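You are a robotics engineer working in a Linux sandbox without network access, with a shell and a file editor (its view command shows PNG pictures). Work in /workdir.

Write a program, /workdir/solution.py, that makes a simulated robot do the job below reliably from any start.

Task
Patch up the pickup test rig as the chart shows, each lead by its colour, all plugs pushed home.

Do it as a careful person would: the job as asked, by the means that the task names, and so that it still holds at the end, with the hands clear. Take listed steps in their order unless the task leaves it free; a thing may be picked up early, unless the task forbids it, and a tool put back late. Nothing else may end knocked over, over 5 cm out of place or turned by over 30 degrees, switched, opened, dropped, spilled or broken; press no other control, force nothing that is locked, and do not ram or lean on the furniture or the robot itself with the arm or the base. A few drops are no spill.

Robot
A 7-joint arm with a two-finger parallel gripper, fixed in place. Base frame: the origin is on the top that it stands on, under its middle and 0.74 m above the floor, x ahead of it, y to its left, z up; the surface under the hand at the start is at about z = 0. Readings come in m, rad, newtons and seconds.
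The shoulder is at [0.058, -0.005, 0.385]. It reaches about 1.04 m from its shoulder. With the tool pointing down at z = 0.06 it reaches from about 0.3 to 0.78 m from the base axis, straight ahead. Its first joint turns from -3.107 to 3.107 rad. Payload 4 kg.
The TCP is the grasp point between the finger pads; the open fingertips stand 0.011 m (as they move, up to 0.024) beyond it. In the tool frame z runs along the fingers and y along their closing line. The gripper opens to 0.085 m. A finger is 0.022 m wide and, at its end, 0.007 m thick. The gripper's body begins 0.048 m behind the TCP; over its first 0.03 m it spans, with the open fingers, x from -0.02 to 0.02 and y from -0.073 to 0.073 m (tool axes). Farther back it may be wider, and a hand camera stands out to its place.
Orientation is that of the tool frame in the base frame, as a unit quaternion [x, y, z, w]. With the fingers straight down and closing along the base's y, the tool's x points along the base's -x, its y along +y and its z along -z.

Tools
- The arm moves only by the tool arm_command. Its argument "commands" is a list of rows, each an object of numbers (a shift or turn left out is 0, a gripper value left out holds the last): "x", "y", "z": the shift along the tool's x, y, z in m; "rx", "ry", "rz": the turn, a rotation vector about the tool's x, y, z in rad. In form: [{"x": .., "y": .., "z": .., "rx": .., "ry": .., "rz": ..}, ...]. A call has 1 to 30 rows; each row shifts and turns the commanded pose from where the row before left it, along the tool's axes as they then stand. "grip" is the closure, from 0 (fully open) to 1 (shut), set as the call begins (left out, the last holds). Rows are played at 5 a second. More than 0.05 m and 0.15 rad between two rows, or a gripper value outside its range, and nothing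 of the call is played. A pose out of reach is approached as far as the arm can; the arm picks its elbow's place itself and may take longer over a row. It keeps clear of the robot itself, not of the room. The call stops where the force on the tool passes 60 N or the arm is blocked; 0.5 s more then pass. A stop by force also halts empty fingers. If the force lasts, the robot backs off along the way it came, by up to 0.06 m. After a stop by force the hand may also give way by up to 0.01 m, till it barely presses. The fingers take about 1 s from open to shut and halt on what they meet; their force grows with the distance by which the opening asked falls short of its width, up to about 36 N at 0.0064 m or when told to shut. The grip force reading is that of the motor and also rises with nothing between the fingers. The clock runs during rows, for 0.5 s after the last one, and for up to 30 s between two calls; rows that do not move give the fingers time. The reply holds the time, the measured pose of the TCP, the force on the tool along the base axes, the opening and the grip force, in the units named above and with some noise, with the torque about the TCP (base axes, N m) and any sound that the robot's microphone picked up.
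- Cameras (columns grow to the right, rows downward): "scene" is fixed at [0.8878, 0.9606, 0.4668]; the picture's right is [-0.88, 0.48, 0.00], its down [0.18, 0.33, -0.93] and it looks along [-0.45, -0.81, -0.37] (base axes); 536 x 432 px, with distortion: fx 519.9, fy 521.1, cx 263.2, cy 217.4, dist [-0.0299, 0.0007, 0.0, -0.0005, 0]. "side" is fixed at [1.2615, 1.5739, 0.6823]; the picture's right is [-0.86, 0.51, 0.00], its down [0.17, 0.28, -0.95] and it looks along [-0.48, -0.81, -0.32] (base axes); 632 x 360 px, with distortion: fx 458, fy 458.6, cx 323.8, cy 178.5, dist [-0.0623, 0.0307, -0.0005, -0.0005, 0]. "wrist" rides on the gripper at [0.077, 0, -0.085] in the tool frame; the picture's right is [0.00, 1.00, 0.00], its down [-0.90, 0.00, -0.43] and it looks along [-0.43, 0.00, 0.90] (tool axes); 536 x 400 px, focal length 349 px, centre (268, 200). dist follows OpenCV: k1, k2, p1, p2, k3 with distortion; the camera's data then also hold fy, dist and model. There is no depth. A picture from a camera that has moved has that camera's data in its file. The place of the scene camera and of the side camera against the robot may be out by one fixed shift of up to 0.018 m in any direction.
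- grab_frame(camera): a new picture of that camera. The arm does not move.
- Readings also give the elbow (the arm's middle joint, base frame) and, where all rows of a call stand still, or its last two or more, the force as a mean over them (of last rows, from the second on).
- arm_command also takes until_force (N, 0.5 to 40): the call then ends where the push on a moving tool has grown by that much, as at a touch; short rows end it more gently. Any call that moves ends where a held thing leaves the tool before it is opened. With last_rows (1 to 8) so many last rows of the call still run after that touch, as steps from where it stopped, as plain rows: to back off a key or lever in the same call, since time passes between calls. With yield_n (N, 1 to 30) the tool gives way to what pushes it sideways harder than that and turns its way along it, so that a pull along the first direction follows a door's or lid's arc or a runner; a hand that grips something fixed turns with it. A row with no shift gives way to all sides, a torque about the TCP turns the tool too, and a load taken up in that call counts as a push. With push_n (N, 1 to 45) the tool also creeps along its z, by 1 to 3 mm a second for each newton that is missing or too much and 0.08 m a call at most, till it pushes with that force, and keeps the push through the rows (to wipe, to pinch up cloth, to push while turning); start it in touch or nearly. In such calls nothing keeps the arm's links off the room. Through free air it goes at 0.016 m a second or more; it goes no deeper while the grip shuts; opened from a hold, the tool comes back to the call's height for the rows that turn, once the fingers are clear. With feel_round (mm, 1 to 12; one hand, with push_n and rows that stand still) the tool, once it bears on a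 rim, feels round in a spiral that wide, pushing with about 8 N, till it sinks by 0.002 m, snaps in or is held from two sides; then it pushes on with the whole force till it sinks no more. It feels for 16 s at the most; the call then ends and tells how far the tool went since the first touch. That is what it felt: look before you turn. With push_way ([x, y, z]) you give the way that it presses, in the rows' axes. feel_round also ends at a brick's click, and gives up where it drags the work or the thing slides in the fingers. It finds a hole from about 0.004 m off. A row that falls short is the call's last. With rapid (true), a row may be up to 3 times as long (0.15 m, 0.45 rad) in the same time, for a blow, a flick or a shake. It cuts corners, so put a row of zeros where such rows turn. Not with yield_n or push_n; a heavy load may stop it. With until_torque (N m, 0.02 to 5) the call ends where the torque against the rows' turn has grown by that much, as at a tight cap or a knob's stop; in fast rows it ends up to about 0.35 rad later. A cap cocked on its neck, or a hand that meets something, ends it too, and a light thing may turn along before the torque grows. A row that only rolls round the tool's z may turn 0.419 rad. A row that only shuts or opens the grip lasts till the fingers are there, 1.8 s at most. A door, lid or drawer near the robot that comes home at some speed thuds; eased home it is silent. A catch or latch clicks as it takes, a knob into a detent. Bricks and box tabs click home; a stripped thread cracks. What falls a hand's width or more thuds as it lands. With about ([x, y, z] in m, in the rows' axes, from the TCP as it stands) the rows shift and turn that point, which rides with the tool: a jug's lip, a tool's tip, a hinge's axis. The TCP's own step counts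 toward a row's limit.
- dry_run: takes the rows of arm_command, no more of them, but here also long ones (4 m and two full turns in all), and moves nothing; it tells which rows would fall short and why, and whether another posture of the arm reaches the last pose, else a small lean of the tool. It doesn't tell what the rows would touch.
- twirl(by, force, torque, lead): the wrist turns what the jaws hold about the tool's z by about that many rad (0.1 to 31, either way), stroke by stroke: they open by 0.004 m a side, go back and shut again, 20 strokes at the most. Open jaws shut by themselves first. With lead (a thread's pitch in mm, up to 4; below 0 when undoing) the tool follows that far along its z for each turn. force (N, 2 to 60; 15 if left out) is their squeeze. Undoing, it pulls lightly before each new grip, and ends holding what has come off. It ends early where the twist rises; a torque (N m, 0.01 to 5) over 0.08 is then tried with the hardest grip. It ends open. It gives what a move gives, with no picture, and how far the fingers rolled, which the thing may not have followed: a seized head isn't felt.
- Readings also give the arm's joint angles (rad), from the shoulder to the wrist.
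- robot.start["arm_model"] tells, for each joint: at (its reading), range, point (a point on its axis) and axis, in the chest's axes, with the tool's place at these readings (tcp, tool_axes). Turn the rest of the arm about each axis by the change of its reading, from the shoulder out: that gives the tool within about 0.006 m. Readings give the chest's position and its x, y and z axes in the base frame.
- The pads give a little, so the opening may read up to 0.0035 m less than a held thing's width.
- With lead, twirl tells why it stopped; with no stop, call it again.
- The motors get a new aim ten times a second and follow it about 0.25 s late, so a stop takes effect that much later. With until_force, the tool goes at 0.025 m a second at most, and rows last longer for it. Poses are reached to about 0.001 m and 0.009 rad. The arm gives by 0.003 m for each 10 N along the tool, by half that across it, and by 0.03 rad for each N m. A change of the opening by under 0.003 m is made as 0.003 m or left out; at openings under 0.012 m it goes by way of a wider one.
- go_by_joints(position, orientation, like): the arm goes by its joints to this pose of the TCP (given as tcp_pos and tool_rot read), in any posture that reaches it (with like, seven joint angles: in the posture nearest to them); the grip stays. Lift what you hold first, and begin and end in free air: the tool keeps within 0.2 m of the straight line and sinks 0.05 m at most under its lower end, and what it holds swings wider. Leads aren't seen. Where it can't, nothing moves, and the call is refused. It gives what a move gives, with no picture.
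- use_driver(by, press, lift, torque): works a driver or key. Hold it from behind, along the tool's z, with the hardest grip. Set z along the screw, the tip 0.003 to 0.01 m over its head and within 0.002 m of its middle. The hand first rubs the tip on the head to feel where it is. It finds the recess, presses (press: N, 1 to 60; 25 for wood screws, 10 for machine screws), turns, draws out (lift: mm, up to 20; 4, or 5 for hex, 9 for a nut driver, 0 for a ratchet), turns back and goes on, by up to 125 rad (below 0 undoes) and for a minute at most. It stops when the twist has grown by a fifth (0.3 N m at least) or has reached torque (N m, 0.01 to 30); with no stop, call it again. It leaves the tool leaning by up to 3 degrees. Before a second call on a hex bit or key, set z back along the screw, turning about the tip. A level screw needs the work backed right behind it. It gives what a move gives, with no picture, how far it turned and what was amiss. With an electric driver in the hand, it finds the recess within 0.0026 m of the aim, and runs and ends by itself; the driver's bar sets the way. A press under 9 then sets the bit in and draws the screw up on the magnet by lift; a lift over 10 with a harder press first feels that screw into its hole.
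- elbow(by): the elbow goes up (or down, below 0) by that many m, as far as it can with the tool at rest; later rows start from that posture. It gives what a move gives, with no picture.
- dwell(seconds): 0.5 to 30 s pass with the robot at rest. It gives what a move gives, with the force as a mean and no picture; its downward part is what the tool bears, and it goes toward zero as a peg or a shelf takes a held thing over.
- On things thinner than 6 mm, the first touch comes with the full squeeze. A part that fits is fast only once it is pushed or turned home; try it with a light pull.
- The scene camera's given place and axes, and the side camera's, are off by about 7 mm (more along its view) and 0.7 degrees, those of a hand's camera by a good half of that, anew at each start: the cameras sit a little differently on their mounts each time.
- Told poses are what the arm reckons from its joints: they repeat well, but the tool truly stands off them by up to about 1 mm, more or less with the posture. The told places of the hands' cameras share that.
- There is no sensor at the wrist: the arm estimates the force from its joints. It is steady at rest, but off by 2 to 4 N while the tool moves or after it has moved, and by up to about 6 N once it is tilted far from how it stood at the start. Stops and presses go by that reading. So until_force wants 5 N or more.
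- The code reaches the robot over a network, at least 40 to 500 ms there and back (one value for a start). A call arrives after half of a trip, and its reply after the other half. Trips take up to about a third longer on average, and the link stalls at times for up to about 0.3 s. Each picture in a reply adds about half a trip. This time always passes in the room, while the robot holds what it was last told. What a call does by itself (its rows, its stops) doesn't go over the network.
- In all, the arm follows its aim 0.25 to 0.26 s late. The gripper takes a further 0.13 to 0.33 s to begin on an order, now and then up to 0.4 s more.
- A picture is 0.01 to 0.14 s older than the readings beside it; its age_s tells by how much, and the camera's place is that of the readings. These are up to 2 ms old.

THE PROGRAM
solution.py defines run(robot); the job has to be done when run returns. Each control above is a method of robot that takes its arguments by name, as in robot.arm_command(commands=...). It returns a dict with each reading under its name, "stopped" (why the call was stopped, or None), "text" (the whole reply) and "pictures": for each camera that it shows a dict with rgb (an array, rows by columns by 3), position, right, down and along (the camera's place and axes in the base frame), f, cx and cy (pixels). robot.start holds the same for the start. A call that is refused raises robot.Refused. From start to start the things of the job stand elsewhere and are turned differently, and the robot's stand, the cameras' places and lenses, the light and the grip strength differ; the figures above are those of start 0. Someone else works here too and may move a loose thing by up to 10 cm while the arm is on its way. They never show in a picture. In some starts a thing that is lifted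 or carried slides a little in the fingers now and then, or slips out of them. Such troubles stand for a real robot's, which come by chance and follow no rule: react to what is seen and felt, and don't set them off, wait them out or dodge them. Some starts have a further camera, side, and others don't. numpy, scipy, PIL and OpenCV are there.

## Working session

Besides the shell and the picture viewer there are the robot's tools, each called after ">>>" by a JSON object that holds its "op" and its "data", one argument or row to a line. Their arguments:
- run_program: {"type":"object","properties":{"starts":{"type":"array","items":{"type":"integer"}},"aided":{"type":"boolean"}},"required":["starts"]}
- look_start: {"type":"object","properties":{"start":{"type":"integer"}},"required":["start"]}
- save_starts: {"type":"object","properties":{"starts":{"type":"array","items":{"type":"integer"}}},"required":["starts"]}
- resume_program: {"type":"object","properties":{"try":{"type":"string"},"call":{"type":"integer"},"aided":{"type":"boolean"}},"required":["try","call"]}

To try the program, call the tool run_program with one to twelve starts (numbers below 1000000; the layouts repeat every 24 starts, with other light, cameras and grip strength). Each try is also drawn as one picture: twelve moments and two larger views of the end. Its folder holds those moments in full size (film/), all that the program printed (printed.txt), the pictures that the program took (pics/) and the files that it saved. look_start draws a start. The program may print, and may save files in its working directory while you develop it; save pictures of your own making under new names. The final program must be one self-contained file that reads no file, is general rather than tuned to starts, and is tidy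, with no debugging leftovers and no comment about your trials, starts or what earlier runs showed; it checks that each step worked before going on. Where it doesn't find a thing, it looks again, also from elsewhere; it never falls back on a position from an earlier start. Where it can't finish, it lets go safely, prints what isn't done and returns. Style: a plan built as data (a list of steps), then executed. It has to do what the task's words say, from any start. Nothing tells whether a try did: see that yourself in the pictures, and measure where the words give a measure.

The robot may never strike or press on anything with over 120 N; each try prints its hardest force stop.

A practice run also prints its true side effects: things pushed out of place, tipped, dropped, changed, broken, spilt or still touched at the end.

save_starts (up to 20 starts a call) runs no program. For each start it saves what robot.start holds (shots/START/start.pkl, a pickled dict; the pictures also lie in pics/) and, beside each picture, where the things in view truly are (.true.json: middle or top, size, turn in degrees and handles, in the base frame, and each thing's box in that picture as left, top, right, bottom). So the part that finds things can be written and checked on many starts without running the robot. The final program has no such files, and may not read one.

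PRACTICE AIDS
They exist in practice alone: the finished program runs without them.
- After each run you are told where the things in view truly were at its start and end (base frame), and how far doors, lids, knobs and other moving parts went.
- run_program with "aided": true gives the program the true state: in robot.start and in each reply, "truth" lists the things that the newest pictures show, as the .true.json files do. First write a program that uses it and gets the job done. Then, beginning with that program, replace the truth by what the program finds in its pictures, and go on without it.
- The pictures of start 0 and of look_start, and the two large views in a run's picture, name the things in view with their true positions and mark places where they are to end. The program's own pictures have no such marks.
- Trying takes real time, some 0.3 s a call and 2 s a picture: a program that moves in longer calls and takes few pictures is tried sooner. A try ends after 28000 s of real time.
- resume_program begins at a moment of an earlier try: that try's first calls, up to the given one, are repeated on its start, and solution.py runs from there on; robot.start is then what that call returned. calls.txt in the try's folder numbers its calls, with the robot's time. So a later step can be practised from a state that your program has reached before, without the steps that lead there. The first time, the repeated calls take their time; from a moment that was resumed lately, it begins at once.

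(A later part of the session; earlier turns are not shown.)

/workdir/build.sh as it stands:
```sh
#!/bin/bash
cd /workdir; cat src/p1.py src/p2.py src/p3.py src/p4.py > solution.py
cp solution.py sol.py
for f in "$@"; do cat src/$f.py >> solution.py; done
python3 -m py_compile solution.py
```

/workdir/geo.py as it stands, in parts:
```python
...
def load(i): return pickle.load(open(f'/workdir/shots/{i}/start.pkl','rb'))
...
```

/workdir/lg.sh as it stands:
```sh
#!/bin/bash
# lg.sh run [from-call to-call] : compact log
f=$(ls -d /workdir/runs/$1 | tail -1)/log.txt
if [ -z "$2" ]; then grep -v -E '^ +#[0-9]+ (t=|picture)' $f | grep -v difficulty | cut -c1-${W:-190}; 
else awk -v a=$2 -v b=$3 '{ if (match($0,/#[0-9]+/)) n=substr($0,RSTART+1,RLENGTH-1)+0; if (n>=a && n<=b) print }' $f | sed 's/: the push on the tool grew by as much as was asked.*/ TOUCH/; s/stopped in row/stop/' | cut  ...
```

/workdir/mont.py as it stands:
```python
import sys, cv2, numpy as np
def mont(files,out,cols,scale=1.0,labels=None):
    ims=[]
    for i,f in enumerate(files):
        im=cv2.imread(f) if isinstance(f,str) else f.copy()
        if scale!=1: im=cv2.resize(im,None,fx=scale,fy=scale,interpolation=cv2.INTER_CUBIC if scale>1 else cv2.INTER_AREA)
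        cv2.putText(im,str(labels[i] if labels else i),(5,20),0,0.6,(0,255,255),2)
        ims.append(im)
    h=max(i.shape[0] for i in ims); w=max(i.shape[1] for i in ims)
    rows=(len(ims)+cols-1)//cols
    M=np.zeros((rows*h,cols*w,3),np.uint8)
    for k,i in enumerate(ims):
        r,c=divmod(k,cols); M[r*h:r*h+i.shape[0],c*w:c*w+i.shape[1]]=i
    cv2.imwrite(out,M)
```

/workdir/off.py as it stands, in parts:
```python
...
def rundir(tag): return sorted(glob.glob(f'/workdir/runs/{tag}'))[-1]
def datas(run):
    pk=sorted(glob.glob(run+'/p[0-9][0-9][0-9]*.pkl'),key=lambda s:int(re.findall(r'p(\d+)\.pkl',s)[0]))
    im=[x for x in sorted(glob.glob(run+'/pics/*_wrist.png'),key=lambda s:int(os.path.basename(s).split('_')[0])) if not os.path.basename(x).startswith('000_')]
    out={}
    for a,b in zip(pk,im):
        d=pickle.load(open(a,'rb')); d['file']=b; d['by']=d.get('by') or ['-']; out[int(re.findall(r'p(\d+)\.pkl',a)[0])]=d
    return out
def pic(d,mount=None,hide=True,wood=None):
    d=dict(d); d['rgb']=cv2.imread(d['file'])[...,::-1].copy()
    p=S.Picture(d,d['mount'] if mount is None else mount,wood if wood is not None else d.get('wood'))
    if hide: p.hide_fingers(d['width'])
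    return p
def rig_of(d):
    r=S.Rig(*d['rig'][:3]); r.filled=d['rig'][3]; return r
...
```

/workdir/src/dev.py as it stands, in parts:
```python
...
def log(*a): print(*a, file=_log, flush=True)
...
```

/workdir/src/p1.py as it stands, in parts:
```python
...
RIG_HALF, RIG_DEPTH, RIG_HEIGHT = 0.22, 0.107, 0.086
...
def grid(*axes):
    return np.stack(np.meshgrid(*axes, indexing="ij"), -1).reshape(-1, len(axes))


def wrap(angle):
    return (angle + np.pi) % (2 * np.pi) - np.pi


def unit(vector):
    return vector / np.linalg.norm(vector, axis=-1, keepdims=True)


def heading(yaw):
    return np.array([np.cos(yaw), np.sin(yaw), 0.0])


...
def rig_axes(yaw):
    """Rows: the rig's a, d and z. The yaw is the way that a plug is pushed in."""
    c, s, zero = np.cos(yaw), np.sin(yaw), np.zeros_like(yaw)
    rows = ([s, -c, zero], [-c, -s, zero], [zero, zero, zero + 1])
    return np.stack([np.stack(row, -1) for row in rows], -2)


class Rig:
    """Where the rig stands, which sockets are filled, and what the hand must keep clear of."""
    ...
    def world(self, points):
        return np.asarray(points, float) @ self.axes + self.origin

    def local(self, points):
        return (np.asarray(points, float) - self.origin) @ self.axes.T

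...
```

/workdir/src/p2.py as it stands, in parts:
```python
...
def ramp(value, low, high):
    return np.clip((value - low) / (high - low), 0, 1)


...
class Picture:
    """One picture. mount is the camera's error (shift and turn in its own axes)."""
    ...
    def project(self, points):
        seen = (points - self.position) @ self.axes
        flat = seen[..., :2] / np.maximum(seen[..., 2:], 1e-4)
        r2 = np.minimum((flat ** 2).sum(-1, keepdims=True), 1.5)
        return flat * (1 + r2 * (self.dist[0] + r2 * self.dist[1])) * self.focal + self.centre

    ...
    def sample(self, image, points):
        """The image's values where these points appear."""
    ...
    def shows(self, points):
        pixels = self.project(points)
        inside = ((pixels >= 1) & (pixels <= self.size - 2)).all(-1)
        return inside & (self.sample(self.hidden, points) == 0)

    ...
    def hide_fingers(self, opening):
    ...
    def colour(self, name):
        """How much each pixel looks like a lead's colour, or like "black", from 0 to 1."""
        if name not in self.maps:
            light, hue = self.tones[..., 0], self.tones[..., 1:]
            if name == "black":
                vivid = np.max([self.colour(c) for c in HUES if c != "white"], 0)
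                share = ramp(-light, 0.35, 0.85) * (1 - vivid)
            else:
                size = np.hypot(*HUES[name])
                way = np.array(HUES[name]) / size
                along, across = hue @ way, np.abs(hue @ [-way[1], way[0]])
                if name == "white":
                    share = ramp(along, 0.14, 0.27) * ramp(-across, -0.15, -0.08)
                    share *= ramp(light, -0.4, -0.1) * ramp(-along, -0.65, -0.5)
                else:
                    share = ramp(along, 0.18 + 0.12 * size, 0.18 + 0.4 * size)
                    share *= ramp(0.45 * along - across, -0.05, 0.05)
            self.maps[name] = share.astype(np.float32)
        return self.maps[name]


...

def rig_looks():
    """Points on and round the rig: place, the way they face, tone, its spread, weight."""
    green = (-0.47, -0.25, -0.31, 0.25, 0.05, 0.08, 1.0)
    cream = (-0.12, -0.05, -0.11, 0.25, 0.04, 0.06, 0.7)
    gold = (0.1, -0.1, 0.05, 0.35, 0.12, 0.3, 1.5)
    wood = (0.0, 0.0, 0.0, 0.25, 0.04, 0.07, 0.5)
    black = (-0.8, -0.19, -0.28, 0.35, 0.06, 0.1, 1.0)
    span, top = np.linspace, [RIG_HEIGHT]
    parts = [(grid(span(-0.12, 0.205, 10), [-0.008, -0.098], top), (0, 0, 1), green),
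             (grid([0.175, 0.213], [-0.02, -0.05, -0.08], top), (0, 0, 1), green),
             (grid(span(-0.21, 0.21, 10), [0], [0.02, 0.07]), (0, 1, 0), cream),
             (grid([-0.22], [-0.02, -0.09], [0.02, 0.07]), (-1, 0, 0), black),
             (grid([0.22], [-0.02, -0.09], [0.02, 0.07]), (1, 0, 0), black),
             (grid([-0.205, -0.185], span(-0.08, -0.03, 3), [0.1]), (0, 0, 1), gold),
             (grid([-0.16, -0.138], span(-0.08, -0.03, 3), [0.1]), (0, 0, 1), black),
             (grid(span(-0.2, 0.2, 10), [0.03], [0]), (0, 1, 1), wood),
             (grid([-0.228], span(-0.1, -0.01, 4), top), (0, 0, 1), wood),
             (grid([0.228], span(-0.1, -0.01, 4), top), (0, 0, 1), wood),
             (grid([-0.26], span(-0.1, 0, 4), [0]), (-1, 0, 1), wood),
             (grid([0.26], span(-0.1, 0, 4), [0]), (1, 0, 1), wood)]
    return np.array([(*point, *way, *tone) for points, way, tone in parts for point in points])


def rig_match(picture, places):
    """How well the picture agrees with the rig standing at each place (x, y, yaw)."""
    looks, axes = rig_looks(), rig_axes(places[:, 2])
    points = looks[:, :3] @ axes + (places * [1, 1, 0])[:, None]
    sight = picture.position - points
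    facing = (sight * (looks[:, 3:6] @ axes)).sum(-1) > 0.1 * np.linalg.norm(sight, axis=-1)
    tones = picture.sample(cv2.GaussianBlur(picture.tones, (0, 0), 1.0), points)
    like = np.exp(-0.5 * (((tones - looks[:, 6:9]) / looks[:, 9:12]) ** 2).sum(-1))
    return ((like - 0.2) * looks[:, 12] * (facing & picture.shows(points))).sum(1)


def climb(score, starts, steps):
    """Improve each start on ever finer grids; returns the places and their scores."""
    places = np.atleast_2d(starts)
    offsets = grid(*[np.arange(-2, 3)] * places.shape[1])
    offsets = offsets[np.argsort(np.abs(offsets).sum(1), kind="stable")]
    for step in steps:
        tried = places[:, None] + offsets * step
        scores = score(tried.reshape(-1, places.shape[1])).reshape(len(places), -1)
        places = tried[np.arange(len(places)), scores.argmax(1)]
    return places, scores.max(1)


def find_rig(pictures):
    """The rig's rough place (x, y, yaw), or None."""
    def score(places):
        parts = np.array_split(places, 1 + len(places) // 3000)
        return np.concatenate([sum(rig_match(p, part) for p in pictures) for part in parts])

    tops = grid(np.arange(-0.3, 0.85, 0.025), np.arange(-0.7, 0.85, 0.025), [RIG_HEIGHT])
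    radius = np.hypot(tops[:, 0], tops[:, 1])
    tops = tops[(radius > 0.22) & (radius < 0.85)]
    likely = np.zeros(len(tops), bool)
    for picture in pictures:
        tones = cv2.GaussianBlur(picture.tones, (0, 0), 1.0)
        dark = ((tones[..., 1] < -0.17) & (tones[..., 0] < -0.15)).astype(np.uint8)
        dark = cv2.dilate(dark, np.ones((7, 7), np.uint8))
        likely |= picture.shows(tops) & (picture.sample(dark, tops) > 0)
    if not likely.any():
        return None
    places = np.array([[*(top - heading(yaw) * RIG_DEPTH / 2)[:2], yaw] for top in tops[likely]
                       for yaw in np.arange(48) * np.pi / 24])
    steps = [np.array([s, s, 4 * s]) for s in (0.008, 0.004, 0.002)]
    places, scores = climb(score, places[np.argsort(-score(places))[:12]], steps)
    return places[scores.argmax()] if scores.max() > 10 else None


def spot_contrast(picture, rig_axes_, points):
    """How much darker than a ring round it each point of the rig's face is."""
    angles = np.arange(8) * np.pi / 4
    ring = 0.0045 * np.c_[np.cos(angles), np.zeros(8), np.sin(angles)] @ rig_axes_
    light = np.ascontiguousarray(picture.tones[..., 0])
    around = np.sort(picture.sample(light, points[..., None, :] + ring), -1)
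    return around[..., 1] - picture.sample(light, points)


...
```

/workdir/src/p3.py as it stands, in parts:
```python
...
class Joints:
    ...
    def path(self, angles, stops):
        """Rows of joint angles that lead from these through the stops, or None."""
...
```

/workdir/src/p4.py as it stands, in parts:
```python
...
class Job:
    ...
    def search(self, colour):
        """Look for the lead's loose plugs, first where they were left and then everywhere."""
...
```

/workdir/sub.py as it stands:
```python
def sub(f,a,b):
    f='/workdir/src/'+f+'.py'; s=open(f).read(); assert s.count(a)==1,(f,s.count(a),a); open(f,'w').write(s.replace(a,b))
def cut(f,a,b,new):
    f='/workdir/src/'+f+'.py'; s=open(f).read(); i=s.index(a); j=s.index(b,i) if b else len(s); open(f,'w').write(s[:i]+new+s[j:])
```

View /workdir/tmp/m.png

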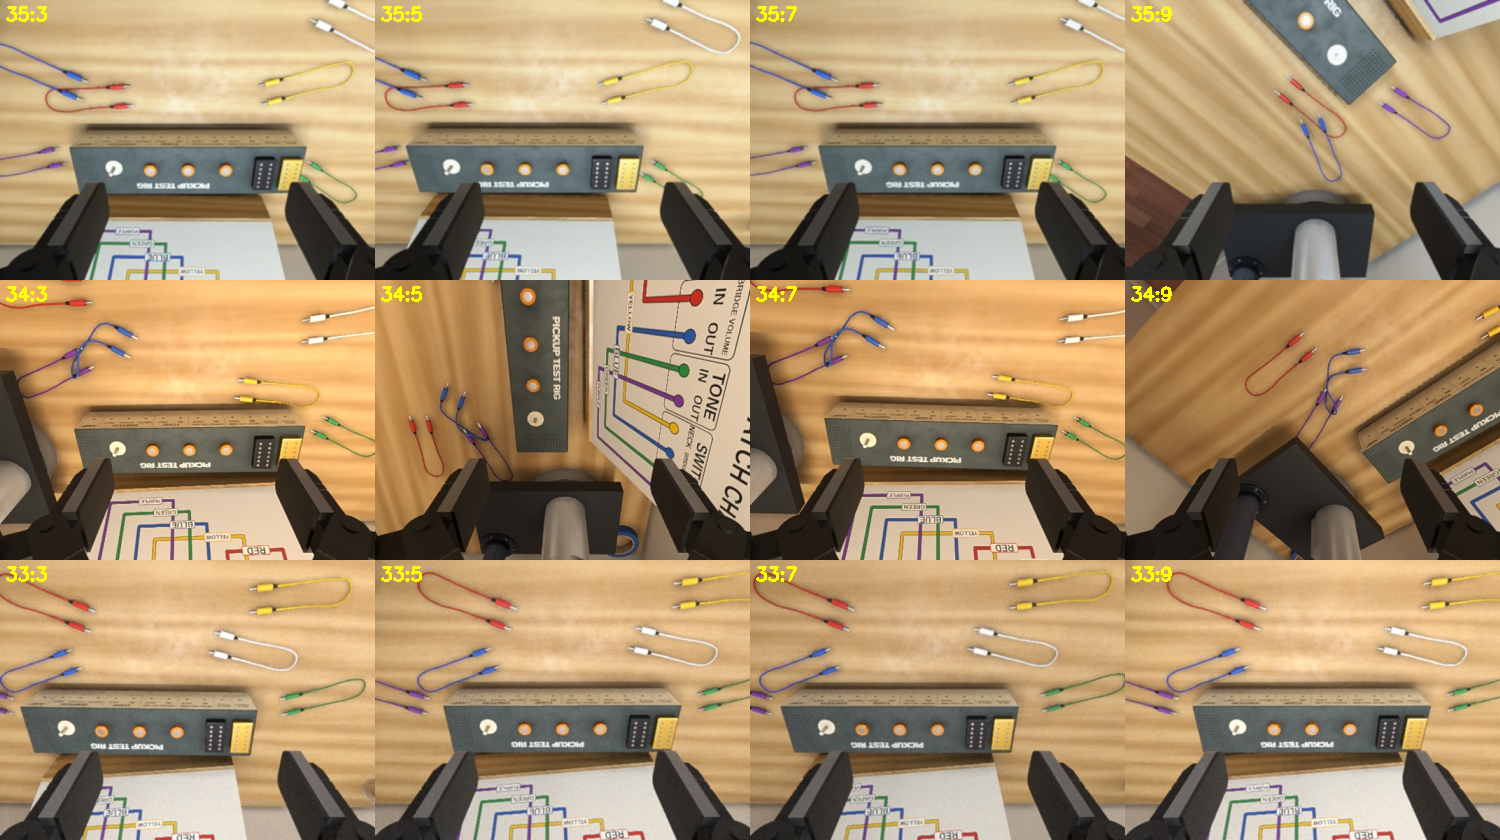

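```bash
cd /workdir && cat t4.py; cat > t6.py <<'E'
from off import *
import json
# start pose in rig coordinates for the runs that calibrated
for run in sorted(glob.glob('/workdir/runs/01[34]_*')):
    D=datas(run); ds=[d for d in D.values() if d['by'][0] not in('locate_rig','measure_rig')]
    if not ds: continue
    rig=rig_of(ds[0]); L=open(run+'/log.txt').read()
    p=np.array(eval(re.search(r'#1 t=\S+ n=\d+ adz=(\[.*?\])',L).group(1)))
    print(run[-11:],np.round([*rig.origin[:2],S.wrap(rig.yaw)],3),np.round(rig.local(p),2), os.path.exists(run+'/pics/000_side.png'))
E
python3 t6.py; ls shots | wc -l; ls runs/014_start35 runs/014_start35/pics | head -60 | tr '\n' ' '
```

```text
from off import *
import pickle,time
true={0:(0.5135,0.0982,-0.7914)}
for run in sorted(glob.glob('runs/0*_start*')):
    try: D=datas(run)
    except Exception as e: continue
    if not D: continue
    last=list(D.values())[-1]
    if not last.get('rig'): continue
    ref=S.Rig(*(true[0] if run.endswith('start0') else last['rig'][:3]))
    n=0
    for k,d in D.items():
        if (d['by'][0]=='locate_rig' or (d['by'][0]=='-' and k==min(D))) and n<3:
            n+=1; p=pic(d,mount=np.zeros(6)); t=time.time(); r=S.find_rig([p]); t=time.time()-t
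            rig=S.Rig(*r); pl=np.array([[*rig.world([i*0.018,0,0])[:2],r[2]] for i in (-2,-1,0,1,2)]); sc=S.rig_match(p,pl).round(1)
            r,c=S.fit_socket_row(p,r); rig=S.Rig(*r); print(run,k,c,np.round(ref.local([*r[:2],0])[:2]*1e3,1),'%.3f'%S.wrap(r[2]-ref.yaw),sc,'%.1fs'%t, len(S.sight_holes(p,rig,0.008)))
/013_start0 [ 0.516  0.098 -0.79 ] [ 0.03 -0.06  0.41] True
013_start18 [ 0.346 -0.116  0.003] [-0.01 -0.19  0.41] True
014_start25 [0.345 0.385 0.001] [-0.04  0.17  0.41] True
014_start26 [ 0.435 -0.295 -1.569] [-0.05  0.19  0.41] True
014_start27 [ 0.446  0.169 -0.787] [ 0.03 -0.17  0.41] True
014_start28 [0.346 0.036 0.001] [-0.27  0.01  0.41] True
014_start29 [ 0.433 -0.284 -2.358] [-0.03 -0.03  0.41] True
014_start30 [ 0.346  0.386 -0.002] [-0.07  0.3   0.41] True
014_start31 [ 0.345 -0.116  0.006] [-0.26 -0.08  0.41] True
014_start32 [ 0.346  0.385 -0.   ] [-0.08  0.35  0.41] True
014_start33 [ 0.517  0.098 -0.782] [ 0.06 -0.09  0.41] True
014_start34 [ 0.435  0.105 -1.573] [-0.1   0.06  0.41] True
014_start36 [ 0.435  0.105 -1.57 ] [-0.05 -0.09  0.41] True
24
runs/014_start35: calls.txt film film.png log.txt p003.pkl p005.pkl p007.pkl p009.pkl p011.pkl p013.pkl p015.pkl p017.pkl p021.pkl p023.pkl p027.pkl p029.pkl p031.pkl p033.pkl p035.pkl p037.pkl p041.pkl p043.pkl p045.pkl p047.pkl p051.pkl p053.pkl p055.pkl p057.pkl p059.pkl p061.pkl p063.pkl p067.pkl p069.pkl p074.pkl p076.pkl p078.pkl pics printed.txt solution.py  runs/014_start35/pics: 000_scene.json 000_scene.png 000_side.json 000_side.png 000_wrist.json 000_wrist.png 004_wrist.json 004_wrist.png 006_wrist.json 006_wrist.png 008_wrist.json 008_wrist.png 011_wrist.json 011_wrist.png 013_wrist.json 013_wrist.png 016_wrist.json 016_wrist.png 
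```

```bash
cd /workdir && cat > t7.py <<'E'
from off import *
for tag,k,true,false in (('014_start35',3,(0.5185,0.0995,-0.785),(0.5712,0.1468,5.4978)),('014_start34',3,(0.435,0.105,-1.573),(0.496,0.1035,4.7124)),('014_start33',5,(0.517,0.098,-0.782),(0.5752,0.1528,5.4898))):
    d=datas(rundir(tag))[k]; p=pic(d,mount=np.zeros(6)); print(tag,'wood',p.wood)
    looks=S.rig_looks()
    im=p.rgb[...,::-1].copy(); im[p.hidden>0]//=2
    im=cv2.resize(im,None,fx=2,fy=2)
    for pl,col in ((true,(0,255,0)),(false,(0,0,255))):
        pl=np.array([pl]); axes=S.rig_axes(pl[:,2]); pts=(looks[:,:3]@axes+(pl*[1,1,0])[:,None])[0]
        t=p.sample(cv2.GaussianBlur(p.tones,(0,0),1.0),pts); like=np.exp(-0.5*(((t-looks[:,6:9])/looks[:,9:12])**2).sum(-1)); sh=p.shows(pts)
        print(S.rig_match(p,pl))
        if col[1]:
            keys=np.unique(looks[:,3:],axis=0)
            for key in keys:
                m=(looks[:,3:]==key).all(1); print('  ',key[:6],m.sum(),sh[m].sum(),like[m&sh].mean().round(2) if (m&sh).any() else '-',np.median(t[m&sh],0).round(2) if (m&sh).any() else '')
            for q in p.project(pts): cv2.circle(im,tuple((q*2+.5).astype(int)),2,col,-1)
    cv2.imwrite(f'tmp/r{tag[-2:]}.png',im[250:700,100:1000])
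mont(['tmp/r35.png','tmp/r34.png'],'tmp/m.png',1,1)
E
python3 t7.py
```

```text
014_start35 wood [5.1249 0.1475 0.3015]
[14.0119]
   [-1.    0.    0.   -0.8  -0.19 -0.28] 4 3 0.06 [-0.2  -0.07  0.02]
   [-1.  0.  1.  0.  0.  0.] 4 4 0.3 [ 0.06 -0.04 -0.05]
   [ 0.    0.    1.   -0.8  -0.19 -0.28] 6 4 0.38 [-0.32 -0.17 -0.33]
   [ 0.    0.    1.   -0.47 -0.25 -0.31] 26 22 0.69 [-0.33 -0.28 -0.32]
   [0. 0. 1. 0. 0. 0.] 8 4 0.61 [ 0.11 -0.02 -0.02]
   [ 0.    0.    1.    0.1  -0.1   0.05] 6 2 0.83 [ 0.2  -0.07  0.18]
   [ 0.    1.    0.   -0.12 -0.05 -0.11] 20 20 0.1 [-0.26 -0.01  0.  ]
   [0. 1. 1. 0. 0. 0.] 10 10 0.29 [ 0.19 -0.05 -0.08]
   [ 1.    0.    0.   -0.8  -0.19 -0.28] 4 3 0.11 [-0.42 -0.27 -0.31]
   [1. 0. 1. 0. 0. 0.] 4 4 0.46 [-0.26 -0.15 -0.17]
[20.6625]
014_start34 wood [5.1183 0.2727 0.4499]
[25.7841]
   [-1.    0.    0.   -0.8  -0.19 -0.28] 4 3 0.14 [-0.17 -0.08 -0.04]
   [-1.  0.  1.  0.  0.  0.] 4 4 0.38 [ 0.03 -0.03 -0.  ]
   [ 0.    0.    1.   -0.8  -0.19 -0.28] 6 4 0.66 [-0.58 -0.16 -0.31]
   [ 0.    0.    1.   -0.47 -0.25 -0.31] 26 20 0.87 [-0.44 -0.26 -0.31]
   [0. 0. 1. 0. 0. 0.] 8 4 0.74 [0.04 0.   0.01]
   [ 0.    0.    1.    0.1  -0.1   0.05] 6 2 0.71 [ 0.07 -0.08  0.28]
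   [ 0.    1.    0.   -0.12 -0.05 -0.11] 20 20 0.57 [-0.22 -0.03 -0.08]
   [0. 1. 1. 0. 0. 0.] 10 10 0.58 [ 0.1  -0.02 -0.05]
   [ 1.    0.    0.   -0.8  -0.19 -0.28] 4 2 0.14 [-0.33 -0.09 -0.12]
   [1. 0. 1. 0. 0. 0.] 4 4 0.43 [-0.16 -0.01 -0.01]
[31.074]
014_start33 wood [5.1103 0.2005 0.3408]
[26.56]
   [-1.    0.    0.   -0.8  -0.19 -0.28] 4 3 0.08 [ 0.03 -0.08 -0.13]
   [-1.  0.  1.  0.  0.  0.] 4 4 0.19 [ 0.04 -0.04 -0.08]
   [ 0.    0.    1.   -0.8  -0.19 -0.28] 6 4 0.58 [-0.57 -0.17 -0.33]
   [ 0.    0.    1.   -0.47 -0.25 -0.31] 26 22 0.82 [-0.43 -0.27 -0.32]
   [0. 0. 1. 0. 0. 0.] 8 4 0.4 [-0.1  -0.01  0.01]
   [ 0.    0.    1.    0.1  -0.1   0.05] 6 2 0.63 [ 0.1  -0.03  0.27]
   [ 0.    1.    0.   -0.12 -0.05 -0.11] 20 20 0.78 [-0.13 -0.07 -0.11]
   [0. 1. 1. 0. 0. 0.] 10 10 0.52 [ 0.05 -0.02 -0.07]
   [ 1.    0.    0.   -0.8  -0.19 -0.28] 4 3 0.13 [-0.53 -0.28 -0.3 ]
   [1. 0. 1. 0. 0. 0.] 4 4 0.22 [-0.38 -0.15 -0.32]
[30.6046]
```

View /workdir/tmp/m.png

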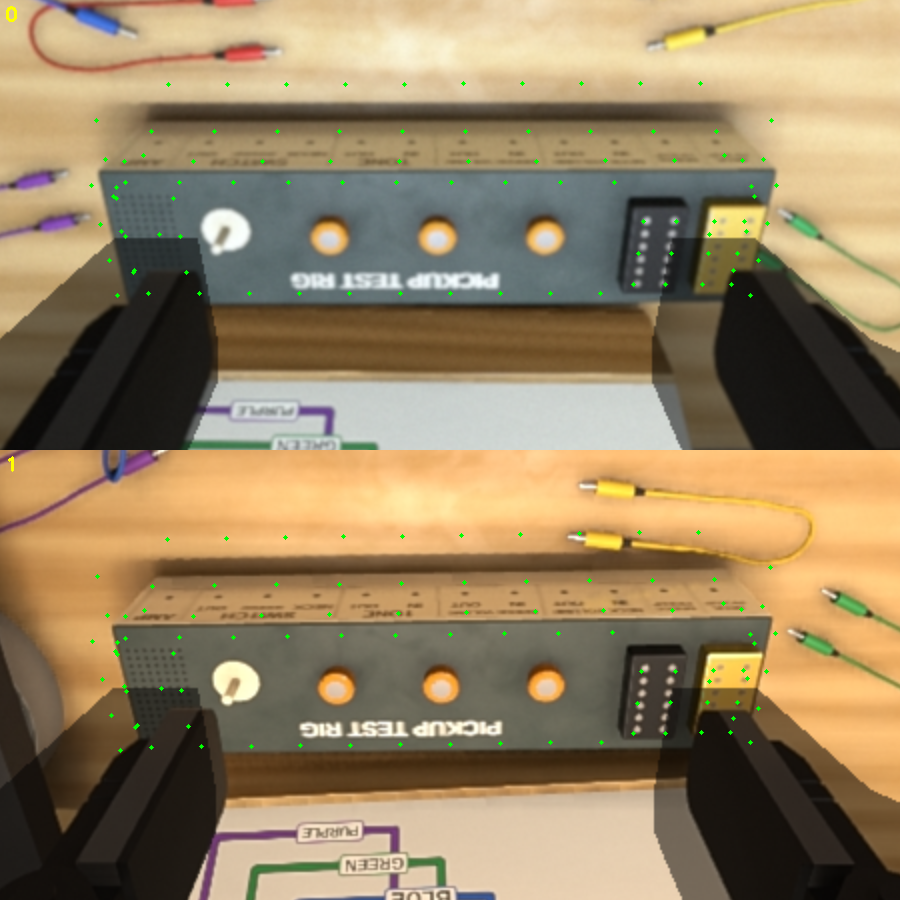

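```bash
cd /workdir && cat > t8.py <<'E'
from off import *
ims=[]
for tag in ('014_start26','014_start34','014_start33','014_start29'):
    D=datas(rundir(tag)); last=list(D.values())[-1]; rig=rig_of(last)
    k=[k for k,d in D.items() if d['by'][0]=='locate_rig'][-1]
    p=pic(D[k],mount=last['mount'])
    g=S.grid(np.arange(-0.15,0.05,0.001),np.arange(-0.28,0.28,0.001))
    pts=rig.world(np.c_[g[:,1],g[:,0],0*g[:,0]+0.086]).reshape(200,-1,3)
    im=p.sample(p.rgb,pts)[...,::-1].copy()
    t=p.tones; sl=(S.ramp(-(t[...,1]+t[...,2]),0.25,0.45)*S.ramp(-t[...,0],0.05,0.25)).astype(np.float32)
    s=(p.sample(sl,pts)*255).astype(np.uint8)
    im=np.hstack([im,cv2.cvtColor(s,cv2.COLOR_GRAY2BGR)])
    for x in range(30,560,50): cv2.line(im,(x,0),(x,8),(0,0,255))
    for y in range(0,200,50): cv2.line(im,(0,y),(8,y),(0,0,255))
    ims.append(im)
cv2.imwrite('tmp/m.png',cv2.resize(np.vstack(ims),None,fx=1.25,fy=1.25))
E
python3 t8.py
```

```text
(no output)
```

View /workdir/tmp/m.png

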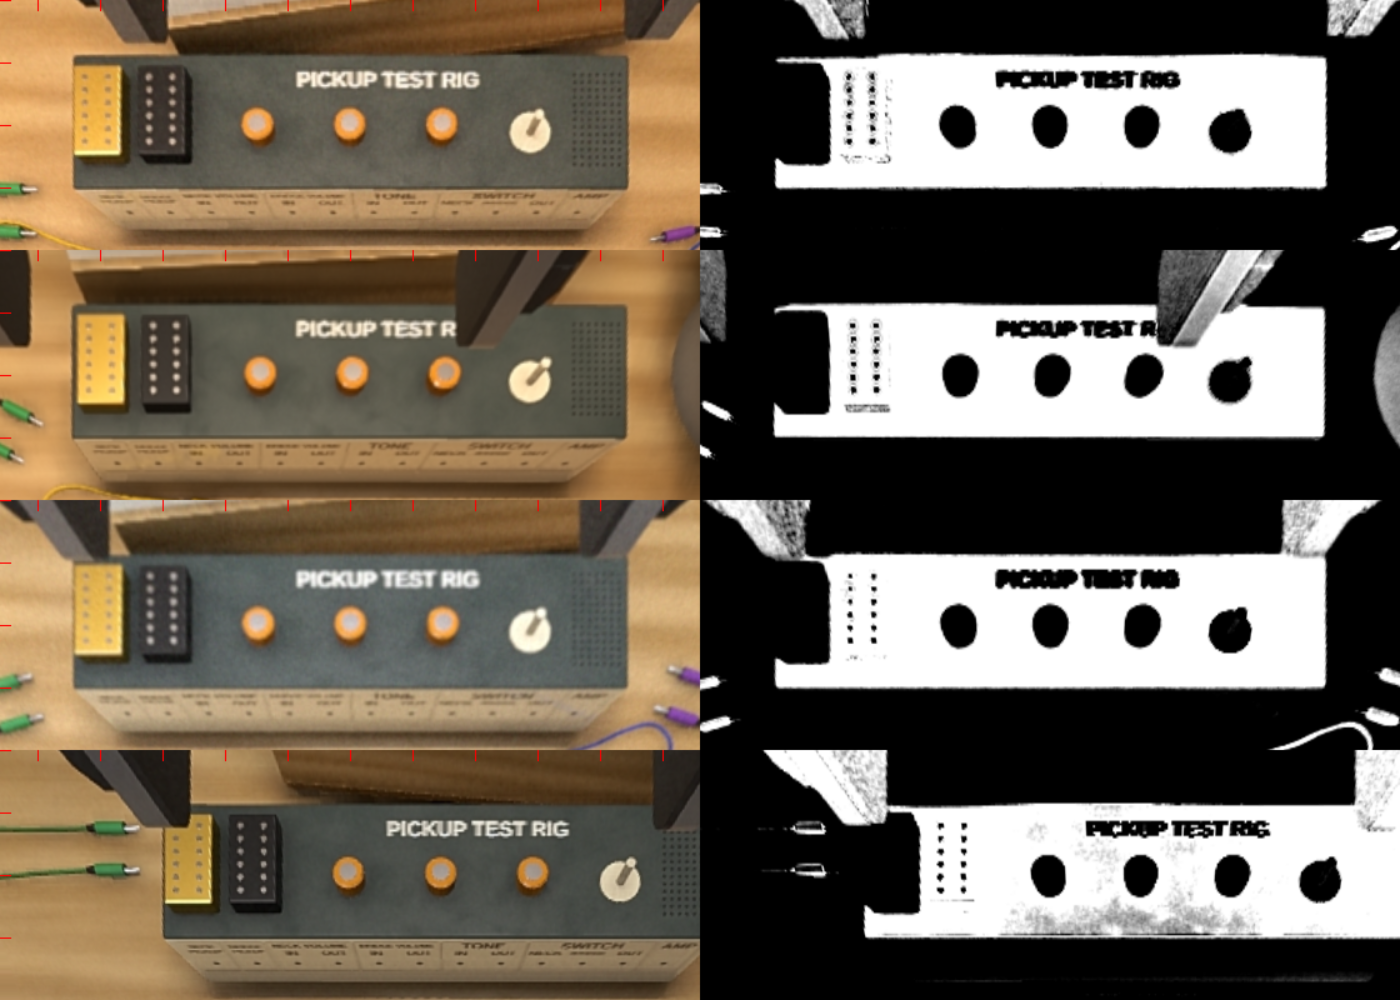

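>>> {"op": "save_starts", "data": {
  "starts": [100,101,102,103,104,105,106,107,108,109,110,111,112,113,114,115,116,117,118,119]
}}

```text
shots/100: start.pkl, pics/000_scene.true.json, pics/000_wrist.true.json, pics/000_side.true.json
shots/101: start.pkl, pics/000_scene.true.json, pics/000_wrist.true.json, pics/000_side.true.json
shots/102: start.pkl, pics/000_scene.true.json, pics/000_wrist.true.json, pics/000_side.true.json
shots/103: start.pkl, pics/000_scene.true.json, pics/000_wrist.true.json, pics/000_side.true.json
shots/104: start.pkl, pics/000_scene.true.json, pics/000_wrist.true.json, pics/000_side.true.json
shots/105: start.pkl, pics/000_scene.true.json, pics/000_wrist.true.json, pics/000_side.true.json
shots/106: start.pkl, pics/000_scene.true.json, pics/000_wrist.true.json, pics/000_side.true.json
shots/107: start.pkl, pics/000_scene.true.json, pics/000_wrist.true.json, pics/000_side.true.json
shots/108: start.pkl, pics/000_scene.true.json, pics/000_wrist.true.json, pics/000_side.true.json
shots/109: start.pkl, pics/000_scene.true.json, pics/000_wrist.true.json, pics/000_side.true.json
shots/110: start.pkl, pics/000_scene.true.json, pics/000_wrist.true.json, pics/000_side.true.json
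shots/111: start.pkl, pics/000_scene.true.json, pics/000_wrist.true.json, pics/000_side.true.json
shots/112: start.pkl, pics/000_scene.true.json, pics/000_wrist.true.json, pics/000_side.true.json
shots/113: start.pkl, pics/000_scene.true.json, pics/000_wrist.true.json, pics/000_side.true.json
shots/114: start.pkl, pics/000_scene.true.json, pics/000_wrist.true.json, pics/000_side.true.json
shots/115: start.pkl, pics/000_scene.true.json, pics/000_wrist.true.json, pics/000_side.true.json
shots/116: start.pkl, pics/000_scene.true.json, pics/000_wrist.true.json, pics/000_side.true.json
shots/117: start.pkl, pics/000_scene.true.json, pics/000_wrist.true.json, pics/000_side.true.json
shots/118: start.pkl, pics/000_scene.true.json, pics/000_wrist.true.json, pics/000_side.true.json
shots/119: start.pkl, pics/000_scene.true.json, pics/000_wrist.true.json, pics/000_side.true.json
```

```bash
cd /workdir && cat sub.py && cat > e1.py <<'E'
from sub import *
cut('p2','def rig_looks():','def climb(','''def rig_looks():
    """Points on and round the rig, the way they face, and a weight: above 0 where the rig's
    slate colour should be, below 0 where it should not."""
    span, top, up = np.linspace, [RIG_HEIGHT], (0, 0, 1)
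    parts = [(grid(span(-0.215, 0.215, 14), [-0.004], top), up, 1),
             (grid(span(-0.11, 0.215, 10), [-0.102], top), up, 1),
             (grid([0.19, 0.216], span(-0.09, -0.02, 4), top), up, 1),
             (grid([-0.11, -0.037, 0.037, 0.108], [-0.035, -0.06], top), up, 1),
             (grid([-0.148], span(-0.08, -0.035, 4), [0.1]), up, 1),
             (grid([-0.0736, 0.0, 0.0736], [-0.05], [0.09, 0.097]), up, -2),
             (grid([0.138, 0.15], [-0.045], top), up, -2),
             (grid([-0.21, -0.19], span(-0.08, -0.035, 3), [0.1]), up, -1.5),
             (grid(span(-0.21, 0.21, 12), [0], [0.02, 0.075]), (0, 1, 0), -0.5),
             (grid(span(-0.21, 0.21, 12), [0.005], top), (0, 1, 2), -1),
             (grid(span(-0.1, 0.21, 8), [-0.113], top), (0, 1, 2), -1),
             (grid([-0.227], span(-0.1, -0.01, 4), top), (1, 0, 0.5), -1.5),
             (grid([0.227], span(-0.1, -0.01, 4), top), (-1, 0, 0.5), -1.5),
             (grid([-0.22], [-0.02, -0.09], [0.02, 0.06]), (-1, 0, 0), 1),
             (grid([0.22], [-0.02, -0.09], [0.02, 0.06]), (1, 0, 0), 1),
             (grid([-0.25], span(-0.1, 0, 4), [0]), (-1, 0, 0), -1),
             (grid([0.25], span(-0.1, 0, 4), [0]), (1, 0, 0), -1)]
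    return np.array([(*point, *way, weight) for points, way, weight in parts for point in points])


def rig_match(picture, places):
    """How well the picture agrees with the rig standing at each place (x, y, yaw), up to 1."""
    looks, axes = rig_looks(), rig_axes(places[:, 2])
    points = looks[:, :3] @ axes + (places * [1, 1, 0])[:, None]
    sight = unit(picture.position - points)
    counted = looks[:, 6] * ((sight * (looks[:, 3:6] @ axes)).sum(-1) > 0.1) * picture.shows(points)
    slate = picture.sample(picture.colour("slate"), points)
    dark, light = np.maximum(counted, 0), np.maximum(-counted, 0)
    return ((slate * dark).sum(1) / (dark.sum(1) + 8)
            - ((slate * light).sum(1) + 4) / (light.sum(1) + 8))


''')
cut('p2','def find_rig(pictures):','def spot_contrast(','''def find_rig(pictures):
    """The rig's place (x, y, yaw) that agrees best with the pictures, and how well it does."""
    def score(places):
        parts = np.array_split(places, 1 + len(places) // 3000)
        return np.concatenate([sum(np.maximum(rig_match(picture, part), 0) for picture in pictures)
                               for part in parts])

    tops = grid(np.arange(-0.3, 0.85, 0.02), np.arange(-0.7, 0.85, 0.02), [RIG_HEIGHT])
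    radius = np.hypot(tops[:, 0], tops[:, 1])
    tops = tops[(radius > 0.22) & (radius < 0.85)]
    slate = sum(picture.shows(tops) * picture.sample(cv2.blur(picture.colour("slate"), (7, 7)), tops)
                for picture in pictures)
    places = np.array([[*(top - heading(yaw) * RIG_DEPTH / 2)[:2], yaw]
                       for top in tops[np.argsort(-slate)[:600]] for yaw in np.arange(48) * np.pi / 24])
    steps = [np.array([s, s, 4 * s]) for s in (0.008, 0.004, 0.002, 0.001)]
    places, scores = climb(score, places[np.argsort(-score(places))[:30]], steps)
    return places[scores.argmax()], scores.max()


''')
sub('p2','''        """How much each pixel looks like a lead's colour, or like "black", from 0 to 1."""''','''        """How much each pixel looks like a lead's colour, "black" or "slate", from 0 to 1."""''')
sub('p2','''            if name == "black":
''','''            if name == "slate":
                share = ramp(-hue.sum(-1), 0.22, 0.42) * ramp(-light, 0.0, 0.2) * ramp(light, -1.4, -1.0)
            elif name == "black":
''')
E
python3 e1.py; ./build.sh dev; cat > t9.py <<'E'
from off import *
import time,sys
from multiprocessing import Pool
def f(n):
    st=pickle.load(open(f'shots/{n}/start.pkl','rb')); ps={k:S.Picture(d) for k,d in st['pictures'].items()}
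    if 'wrist' in ps: ps['wrist'].hide_fingers(0.085)
    t=time.time(); r,s=S.find_rig(list(ps.values())); t=time.time()-t
    r2,s2=S.find_rig([p for k,p in ps.items() if k!='side'])
    return n,r,s,[round(float(S.rig_match(p,r[None])[0]),2) for p in ps.values()],t,r2,s2
ns=sorted(map(int,os.listdir('shots')),key=lambda n:(n%24,n))
for n,r,s,e,t,r2,s2 in Pool(4).map(f,ns):
    print(n%24,n,np.round([r[0],r[1],S.wrap(r[2])],3),'%.2f'%s,e,'| noside',np.round([*(r2-r)[:2],S.wrap(r2[2]-r[2])],2),'%.2f'%s2,'%.0fs'%t)
E
nproc; python3 t9.py
```

```text
def sub(f,a,b):
    f='/workdir/src/'+f+'.py'; s=open(f).read(); assert s.count(a)==1,(f,s.count(a),a); open(f,'w').write(s.replace(a,b))
def cut(f,a,b,new):
    f='/workdir/src/'+f+'.py'; s=open(f).read(); i=s.index(a); j=s.index(b,i) if b else len(s); open(f,'w').write(s[:i]+new+s[j:])
2
0 0 [ 0.517  0.096 -0.813] 1.14 [0.23, 0.7, 0.22] | noside [-0.   -0.01  0.02] 0.94 11s
1 1 [0.332 0.38  0.   ] 1.02 [0.29, 0.29, 0.44] | noside [-0.01  0.01 -0.02] 0.71 12s
2 2 [ 0.45  -0.303 -1.571] 1.06 [0.77, -0.47, 0.29] | noside [ 0. -0. -0.] 0.77 14s
3 3 [ 0.44   0.161 -0.789] 1.63 [0.77, 0.22, 0.65] | noside [-0. -0.  0.] 0.99 10s
4 4 [ 0.347  0.037 -0.024] 1.42 [0.55, 0.33, 0.53] | noside [ 0.   -0.   -0.02] 0.94 10s
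4 100 [ 0.345  0.041 -0.035] 1.57 [0.57, 0.52, 0.49] | noside [0. 0. 0.] 1.09 14s
5 5 [ 0.393 -0.232 -2.348] 1.28 [0.58, 0.18, 0.52] | noside [0. 0. 0.] 0.76 11s
5 101 [ 0.379 -0.231 -2.372] 1.02 [0.79, -0.5, 0.23] | noside [-0.    0.    0.01] 0.79 13s
6 6 [ 0.346  0.38  -0.011] 1.33 [0.59, 0.41, 0.33] | noside [-0. -0.  0.] 1.03 11s
6 102 [0.353 0.385 0.004] 1.49 [0.77, -0.01, 0.72] | noside [0. 0. 0.] 0.79 11s
7 7 [ 0.35  -0.122 -0.008] 1.17 [-0.02, 0.72, 0.45] | noside [0.   0.01 0.01] 0.76 10s
7 103 [ 0.347 -0.113  0.016] 0.89 [-0.07, 0.55, 0.35] | noside [ 0.11 -0.07  3.1 ] 0.74 14s
8 8 [0.341 0.383 0.   ] 1.39 [0.53, 0.57, 0.3] | noside [ 0.   -0.    0.01] 1.10 9s
8 104 [ 0.329  0.39  -0.011] 1.30 [0.27, 0.4, 0.63] | noside [ 0.02 -0.    0.01] 0.79 14s
9 9 [ 0.512  0.095 -0.796] 1.35 [0.49, 0.65, 0.2] | noside [-0.  0.  0.] 1.15 11s
9 105 [ 0.524  0.102 -0.789] 1.49 [0.7, 0.53, 0.26] | noside [0. 0. 0.] 1.22 12s
10 10 [ 0.428  0.103 -1.575] 1.33 [0.11, 0.61, 0.61] | noside [ 0.    0.   -0.02] 0.73 13s
10 106 [ 0.437  0.127 -1.587] 0.96 [0.75, -0.13, 0.21] | noside [-0.  0.  0.] 0.75 12s
11 11 [ 0.52   0.092 -0.781] 1.29 [-0.15, 0.63, 0.66] | noside [0.01 0.04 0.01] 0.73 12s
11 107 [ 0.505  0.09  -0.796] 1.09 [0.22, 0.63, 0.24] | noside [-0.    0.   -0.01] 0.87 8s
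12 12 [ 0.431  0.102 -1.571] 1.05 [-0.02, 0.66, 0.39] | noside [ 0.    0.   -0.03] 0.68 9s
12 108 [ 0.43   0.108 -1.583] 1.59 [0.52, 0.64, 0.43] | noside [0.01 0.   0.01] 1.19 12s
13 13 [ 0.349 -0.02   0.023] 0.97 [0.63, 0.21, 0.14] | noside [-0. -0.  0.] 0.84 10s
13 109 [ 0.35  -0.018  0.019] 1.62 [0.55, 0.42, 0.65] | noside [ 0.   -0.    0.01] 0.99 12s
14 14 [ 0.345 -0.018 -0.004] 1.34 [0.55, 0.52, 0.27] | noside [ 0. -0.  0.] 1.07 11s
14 110 [ 0.347 -0.017  0.015] 1.52 [0.49, 0.63, 0.39] | noside [ 0.    0.   -0.01] 1.25 14s
15 15 [ 0.435  0.097 -1.56 ] 1.48 [0.23, 0.6, 0.66] | noside [ 0.    0.01 -0.06] 0.87 8s
15 111 [ 0.433  0.099 -1.575] 1.22 [0.36, 0.55, 0.31] | noside [0. 0. 0.] 0.91 11s
16 16 [ 0.511  0.098 -0.789] 1.46 [0.25, 0.69, 0.52] | noside [ 0. -0. -0.] 1.00 11s
16 112 [ 0.515  0.096 -0.765] 1.12 [0.29, 0.73, 0.1] | noside [ 0.    0.01 -0.02] 1.02 12s
17 17 [ 0.51   0.101 -0.801] 0.99 [0.76, 0.01, 0.22] | noside [0.   0.   0.01] 0.79 9s
17 113 [ 0.52   0.099 -0.785] 1.82 [0.79, 0.73, 0.3] | noside [0. 0. 0.] 1.52 8s
18 18 [ 0.348 -0.096 -0.004] 1.12 [0.23, 0.29, 0.6] | noside [ 0.02 -0.01 -0.  ] 0.74 13s
18 114 [ 0.342 -0.117 -0.004] 1.60 [0.64, 0.52, 0.44] | noside [ 0. -0.  0.] 1.17 8s
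19 19 [0.347 0.032 0.   ] 1.44 [0.74, 0.47, 0.24] | noside [-0.    0.   -0.01] 1.22 11s
19 115 [ 0.341  0.037 -0.024] 1.06 [0.42, 0.56, 0.07] | noside [-0. -0.  0.] 0.99 11s
20 20 [ 0.523  0.03  -0.777] 1.08 [0.24, 0.72, 0.13] | noside [-0. -0. -0.] 1.00 6s
20 116 [ 0.522  0.037 -0.785] 1.71 [0.52, 0.66, 0.53] | noside [ 0.  0. -0.] 1.21 11s
21 21 [ 0.519  0.105 -0.789] 1.33 [0.31, 0.71, 0.31] | noside [0. 0. 0.] 1.03 5s
21 117 [ 0.514  0.092 -0.781] 0.90 [0.63, -0.42, 0.26] | noside [-0.01 -0.   -0.01] 0.79 12s
22 22 [ 0.51   0.086 -0.785] 0.94 [0.59, -0.36, 0.35] | noside [0.02 0.02 0.01] 0.64 5s
22 118 [ 0.506  0.097 -0.793] 1.97 [0.7, 0.67, 0.6] | noside [ 0. -0. -0.] 1.39 5s
23 23 [ 0.235 -0.261 -0.789] 1.28 [0.78, 0.5, -0.03] | noside [0. 0. 0.] 1.28 8s
23 119 [ 0.236 -0.245 -0.805] 0.76 [0.62, -0.41, 0.14] | noside [ 0.07 -0.08  3.14] 0.73 6s
```

```bash
cd /workdir && cat > t4.py <<'E'
from off import *
from multiprocessing import Pool
def f(run):
    D=datas(run); out=[]
    if not D: return out
    last=list(D.values())[-1]
    ref=S.Rig(*last['rig'][:3]) if not run.endswith('35') else S.Rig(0.517,0.098,-0.785)
    ks=[k for k,d in D.items() if d['by'][0]=='locate_rig']
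    for k in ks[:1]+ks[1:][-1:]+(ks[3:9] if run.endswith('35') else []):
        p=pic(D[k],mount=np.zeros(6)); r,s=S.find_rig([p])
        fl=np.array([[*S.Rig(*r).world([a,-S.RIG_DEPTH,0])[:2],r[2]+np.pi] for a in np.arange(-0.1,0.1,0.004)])
        out.append('%s %d %s %.3f score %.2f flip %.2f'%(run[-11:],k,np.round(ref.local([*r[:2],0])[:2]*1e3,1),S.wrap(r[2]-ref.yaw),s,S.rig_match(p,fl).max()))
    return out
for o in Pool(2).map(f,sorted(glob.glob('/workdir/runs/01[234]_*'))): print('\n'.join(o))
E
python3 t4.py
```

```text
/012_start0 3 [111.2   6.7] 0.018 score 0.77 flip 0.58
/012_start0 102 [108.4   9.5] 0.006 score 0.77 flip 0.49

/013_start0 3 [5.4 0.6] 0.009 score 0.77 flip 0.59
013_start18 4 [-2.7 -0.4] -0.011 score 0.76 flip 0.60
014_start25 3 [-2.7  0.6] 0.007 score 0.76 flip 0.64
014_start25 5 [-1.7 -0.4] 0.007 score 0.78 flip 0.55
014_start26 3 [-1.2 -3.4] -0.006 score 0.78 flip 0.65
014_start27 4 [-11.3  -4.2] 0.002 score 0.72 flip 0.61
014_start28 3 [1.6 2.5] -0.015 score 0.73 flip 0.60
014_start29 3 [70.4 -4.5] 0.002 score 0.76 flip 0.41
014_start30 3 [-5.4 -0.7] -0.006 score 0.77 flip 0.58
014_start31 5 [-0.1  6.9] -0.014 score 0.76 flip 0.57
014_start32 3 [9.1 1.2] -0.008 score 0.76 flip 0.55
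014_start33 3 [-5.  -1.2] 0.000 score 0.77 flip 0.48
014_start33 31 [-5.  -1.2] 0.004 score 0.76 flip 0.63
014_start34 3 [-5.7  1.2] -0.009 score 0.75 flip 0.47
014_start34 27 [-8.7  2.6] -0.006 score 0.76 flip 0.44
014_start35 3 [-3.5 -0.9] -0.000 score 0.76 flip 0.56
014_start35 78 [ 8.5 -8.7] 0.004 score 0.69 flip 0.51
014_start35 9 [  71.4 -111.7] 3.122 score 0.53 flip 0.56
014_start35 11 [ 4.9 -8.5] 0.011 score 0.75 flip 0.45
014_start35 13 [ 123.8 -104.1] -0.004 score 0.15 flip 0.07
014_start35 15 [625.8 323.7] -2.554 score 0.30 flip -0.07
014_start35 17 [700.3 264.7] 2.851 score 0.20 flip 0.13
014_start35 21 [395.7 544. ] 1.947 score 0.31 flip 0.13
014_start36 4 [ 0.5 -4.4] -0.009 score 0.77 flip 0.54
```

```bash
cd /workdir && W=210 ./lg.sh '014_start27' | grep -A14 "plug_in (purple, 1)" | head -24; W=210 ./lg.sh '014_start25' | grep -B4 -A1 "! .*no clear" | grep -v "^--" | head -60
```

```text
> plug_in (purple, 1)
 > close_in (purple)
 ! close_in no clear way leads there
! plug_in no clear way leads there
> recover ()
 > let_go ()
> plug_in (purple, 1)
 > close_in (purple)
 ! close_in no clear way leads there
! plug_in no clear way leads there
> recover ()
 > let_go ()
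> plug_in (purple, 1)
 > close_in (purple)
 ! close_in no clear way leads there
! plug_in no clear way leads there
> recover ()
 > let_go ()
> plug_in (purple, 1)
 > close_in (purple)
 ! close_in no clear way leads there
! plug_in no clear way leads there
> recover ()
 > let_go ()
    #32 REFUSED go_by_joints it found no way there; nothing moved [0.005 0.367 0.4  ] [ 1.13  0.23 -0.73  1.68  0.16  1.29  1.25]
    #35 REFUSED go_by_joints it found no way there; nothing moved [0.005 0.367 0.4  ] [ 1.13  0.23 -0.73  1.68  0.16  1.29  1.25]
    #37 REFUSED go_by_joints it found no way there; nothing moved [0.005 0.367 0.44 ] [ 1.14  0.2  -0.71  1.57  0.14  1.41  1.28]
    #41 REFUSED go_by_joints it found no way there; nothing moved [0.005 0.367 0.44 ] [ 1.14  0.2  -0.71  1.57  0.14  1.41  1.28]
 ! lay_towards_socket no clear way leads there
! plug_in no clear way leads there
> recover ()
    #60 REFUSED go_by_joints it found no way there; nothing moved [0.005 0.367 0.4  ] [ 1.13  0.23 -0.73  1.68  0.16  1.29  1.25]
    #63 REFUSED go_by_joints it found no way there; nothing moved [0.005 0.367 0.4  ] [ 1.13  0.23 -0.73  1.68  0.16  1.29  1.25]
    #65 REFUSED go_by_joints it found no way there; nothing moved [0.005 0.367 0.44 ] [ 1.14  0.2  -0.71  1.57  0.14  1.41  1.28]
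    #68 REFUSED go_by_joints it found no way there; nothing moved [0.032 0.386 0.44 ] [ 1.12  0.24 -0.66  1.53  0.15  1.43  1.24]
 ! lay_towards_socket no clear way leads there
! plug_in no clear way leads there
> recover ()
    #89 REFUSED go_by_joints it found no way there; nothing moved [0.005 0.367 0.4  ] [ 1.13  0.23 -0.73  1.68  0.16  1.29  1.25]
    #92 REFUSED go_by_joints it found no way there; nothing moved [0.005 0.367 0.4  ] [ 1.13  0.23 -0.73  1.68  0.16  1.29  1.25]
    #94 REFUSED go_by_joints it found no way there; nothing moved [0.005 0.367 0.44 ] [ 1.14  0.2  -0.71  1.57  0.14  1.41  1.28]
    #98 REFUSED go_by_joints it found no way there; nothing moved [0.005 0.367 0.44 ] [ 1.14  0.2  -0.71  1.57  0.14  1.41  1.28]
 ! lay_towards_socket no clear way leads there
! plug_in no clear way leads there
> recover ()
    #117 REFUSED go_by_joints it found no way there; nothing moved [0.005 0.367 0.4  ] [ 1.13  0.23 -0.73  1.68  0.16  1.29  1.25]
    #120 REFUSED go_by_joints it found no way there; nothing moved [0.005 0.367 0.4  ] [ 1.13  0.23 -0.73  1.68  0.16  1.29  1.25]
    #122 REFUSED go_by_joints it found no way there; nothing moved [0.005 0.367 0.44 ] [ 1.14  0.2  -0.71  1.57  0.14  1.41  1.28]
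    #124 REFUSED go_by_joints it found no way there; nothing moved [0.032 0.406 0.44 ] [ 1.14  0.3  -0.68  1.47  0.19  1.44  1.36]
 ! lay_towards_socket no clear way leads there
! plug_in no clear way leads there
> recover ()
    #499 REFUSED go_by_joints it found no way there; nothing moved [0.007 0.37  0.4  ] [ 1.13  0.24 -0.73  1.67  0.17  1.29  1.25]
    #502 REFUSED go_by_joints it found no way there; nothing moved [0.007 0.37  0.4  ] [ 1.13  0.24 -0.73  1.67  0.17  1.29  1.25]
    #504 REFUSED go_by_joints it found no way there; nothing moved [0.007 0.37  0.44 ] [ 1.13  0.21 -0.72  1.56  0.14  1.42  1.28]
    #507 REFUSED go_by_joints it found no way there; nothing moved [0.08  0.308 0.44 ] [ 1.5  -0.   -0.    1.75  0.    1.39  0.06]
 ! lay_towards_socket no clear way leads there
! plug_in no clear way leads there
> recover ()
```

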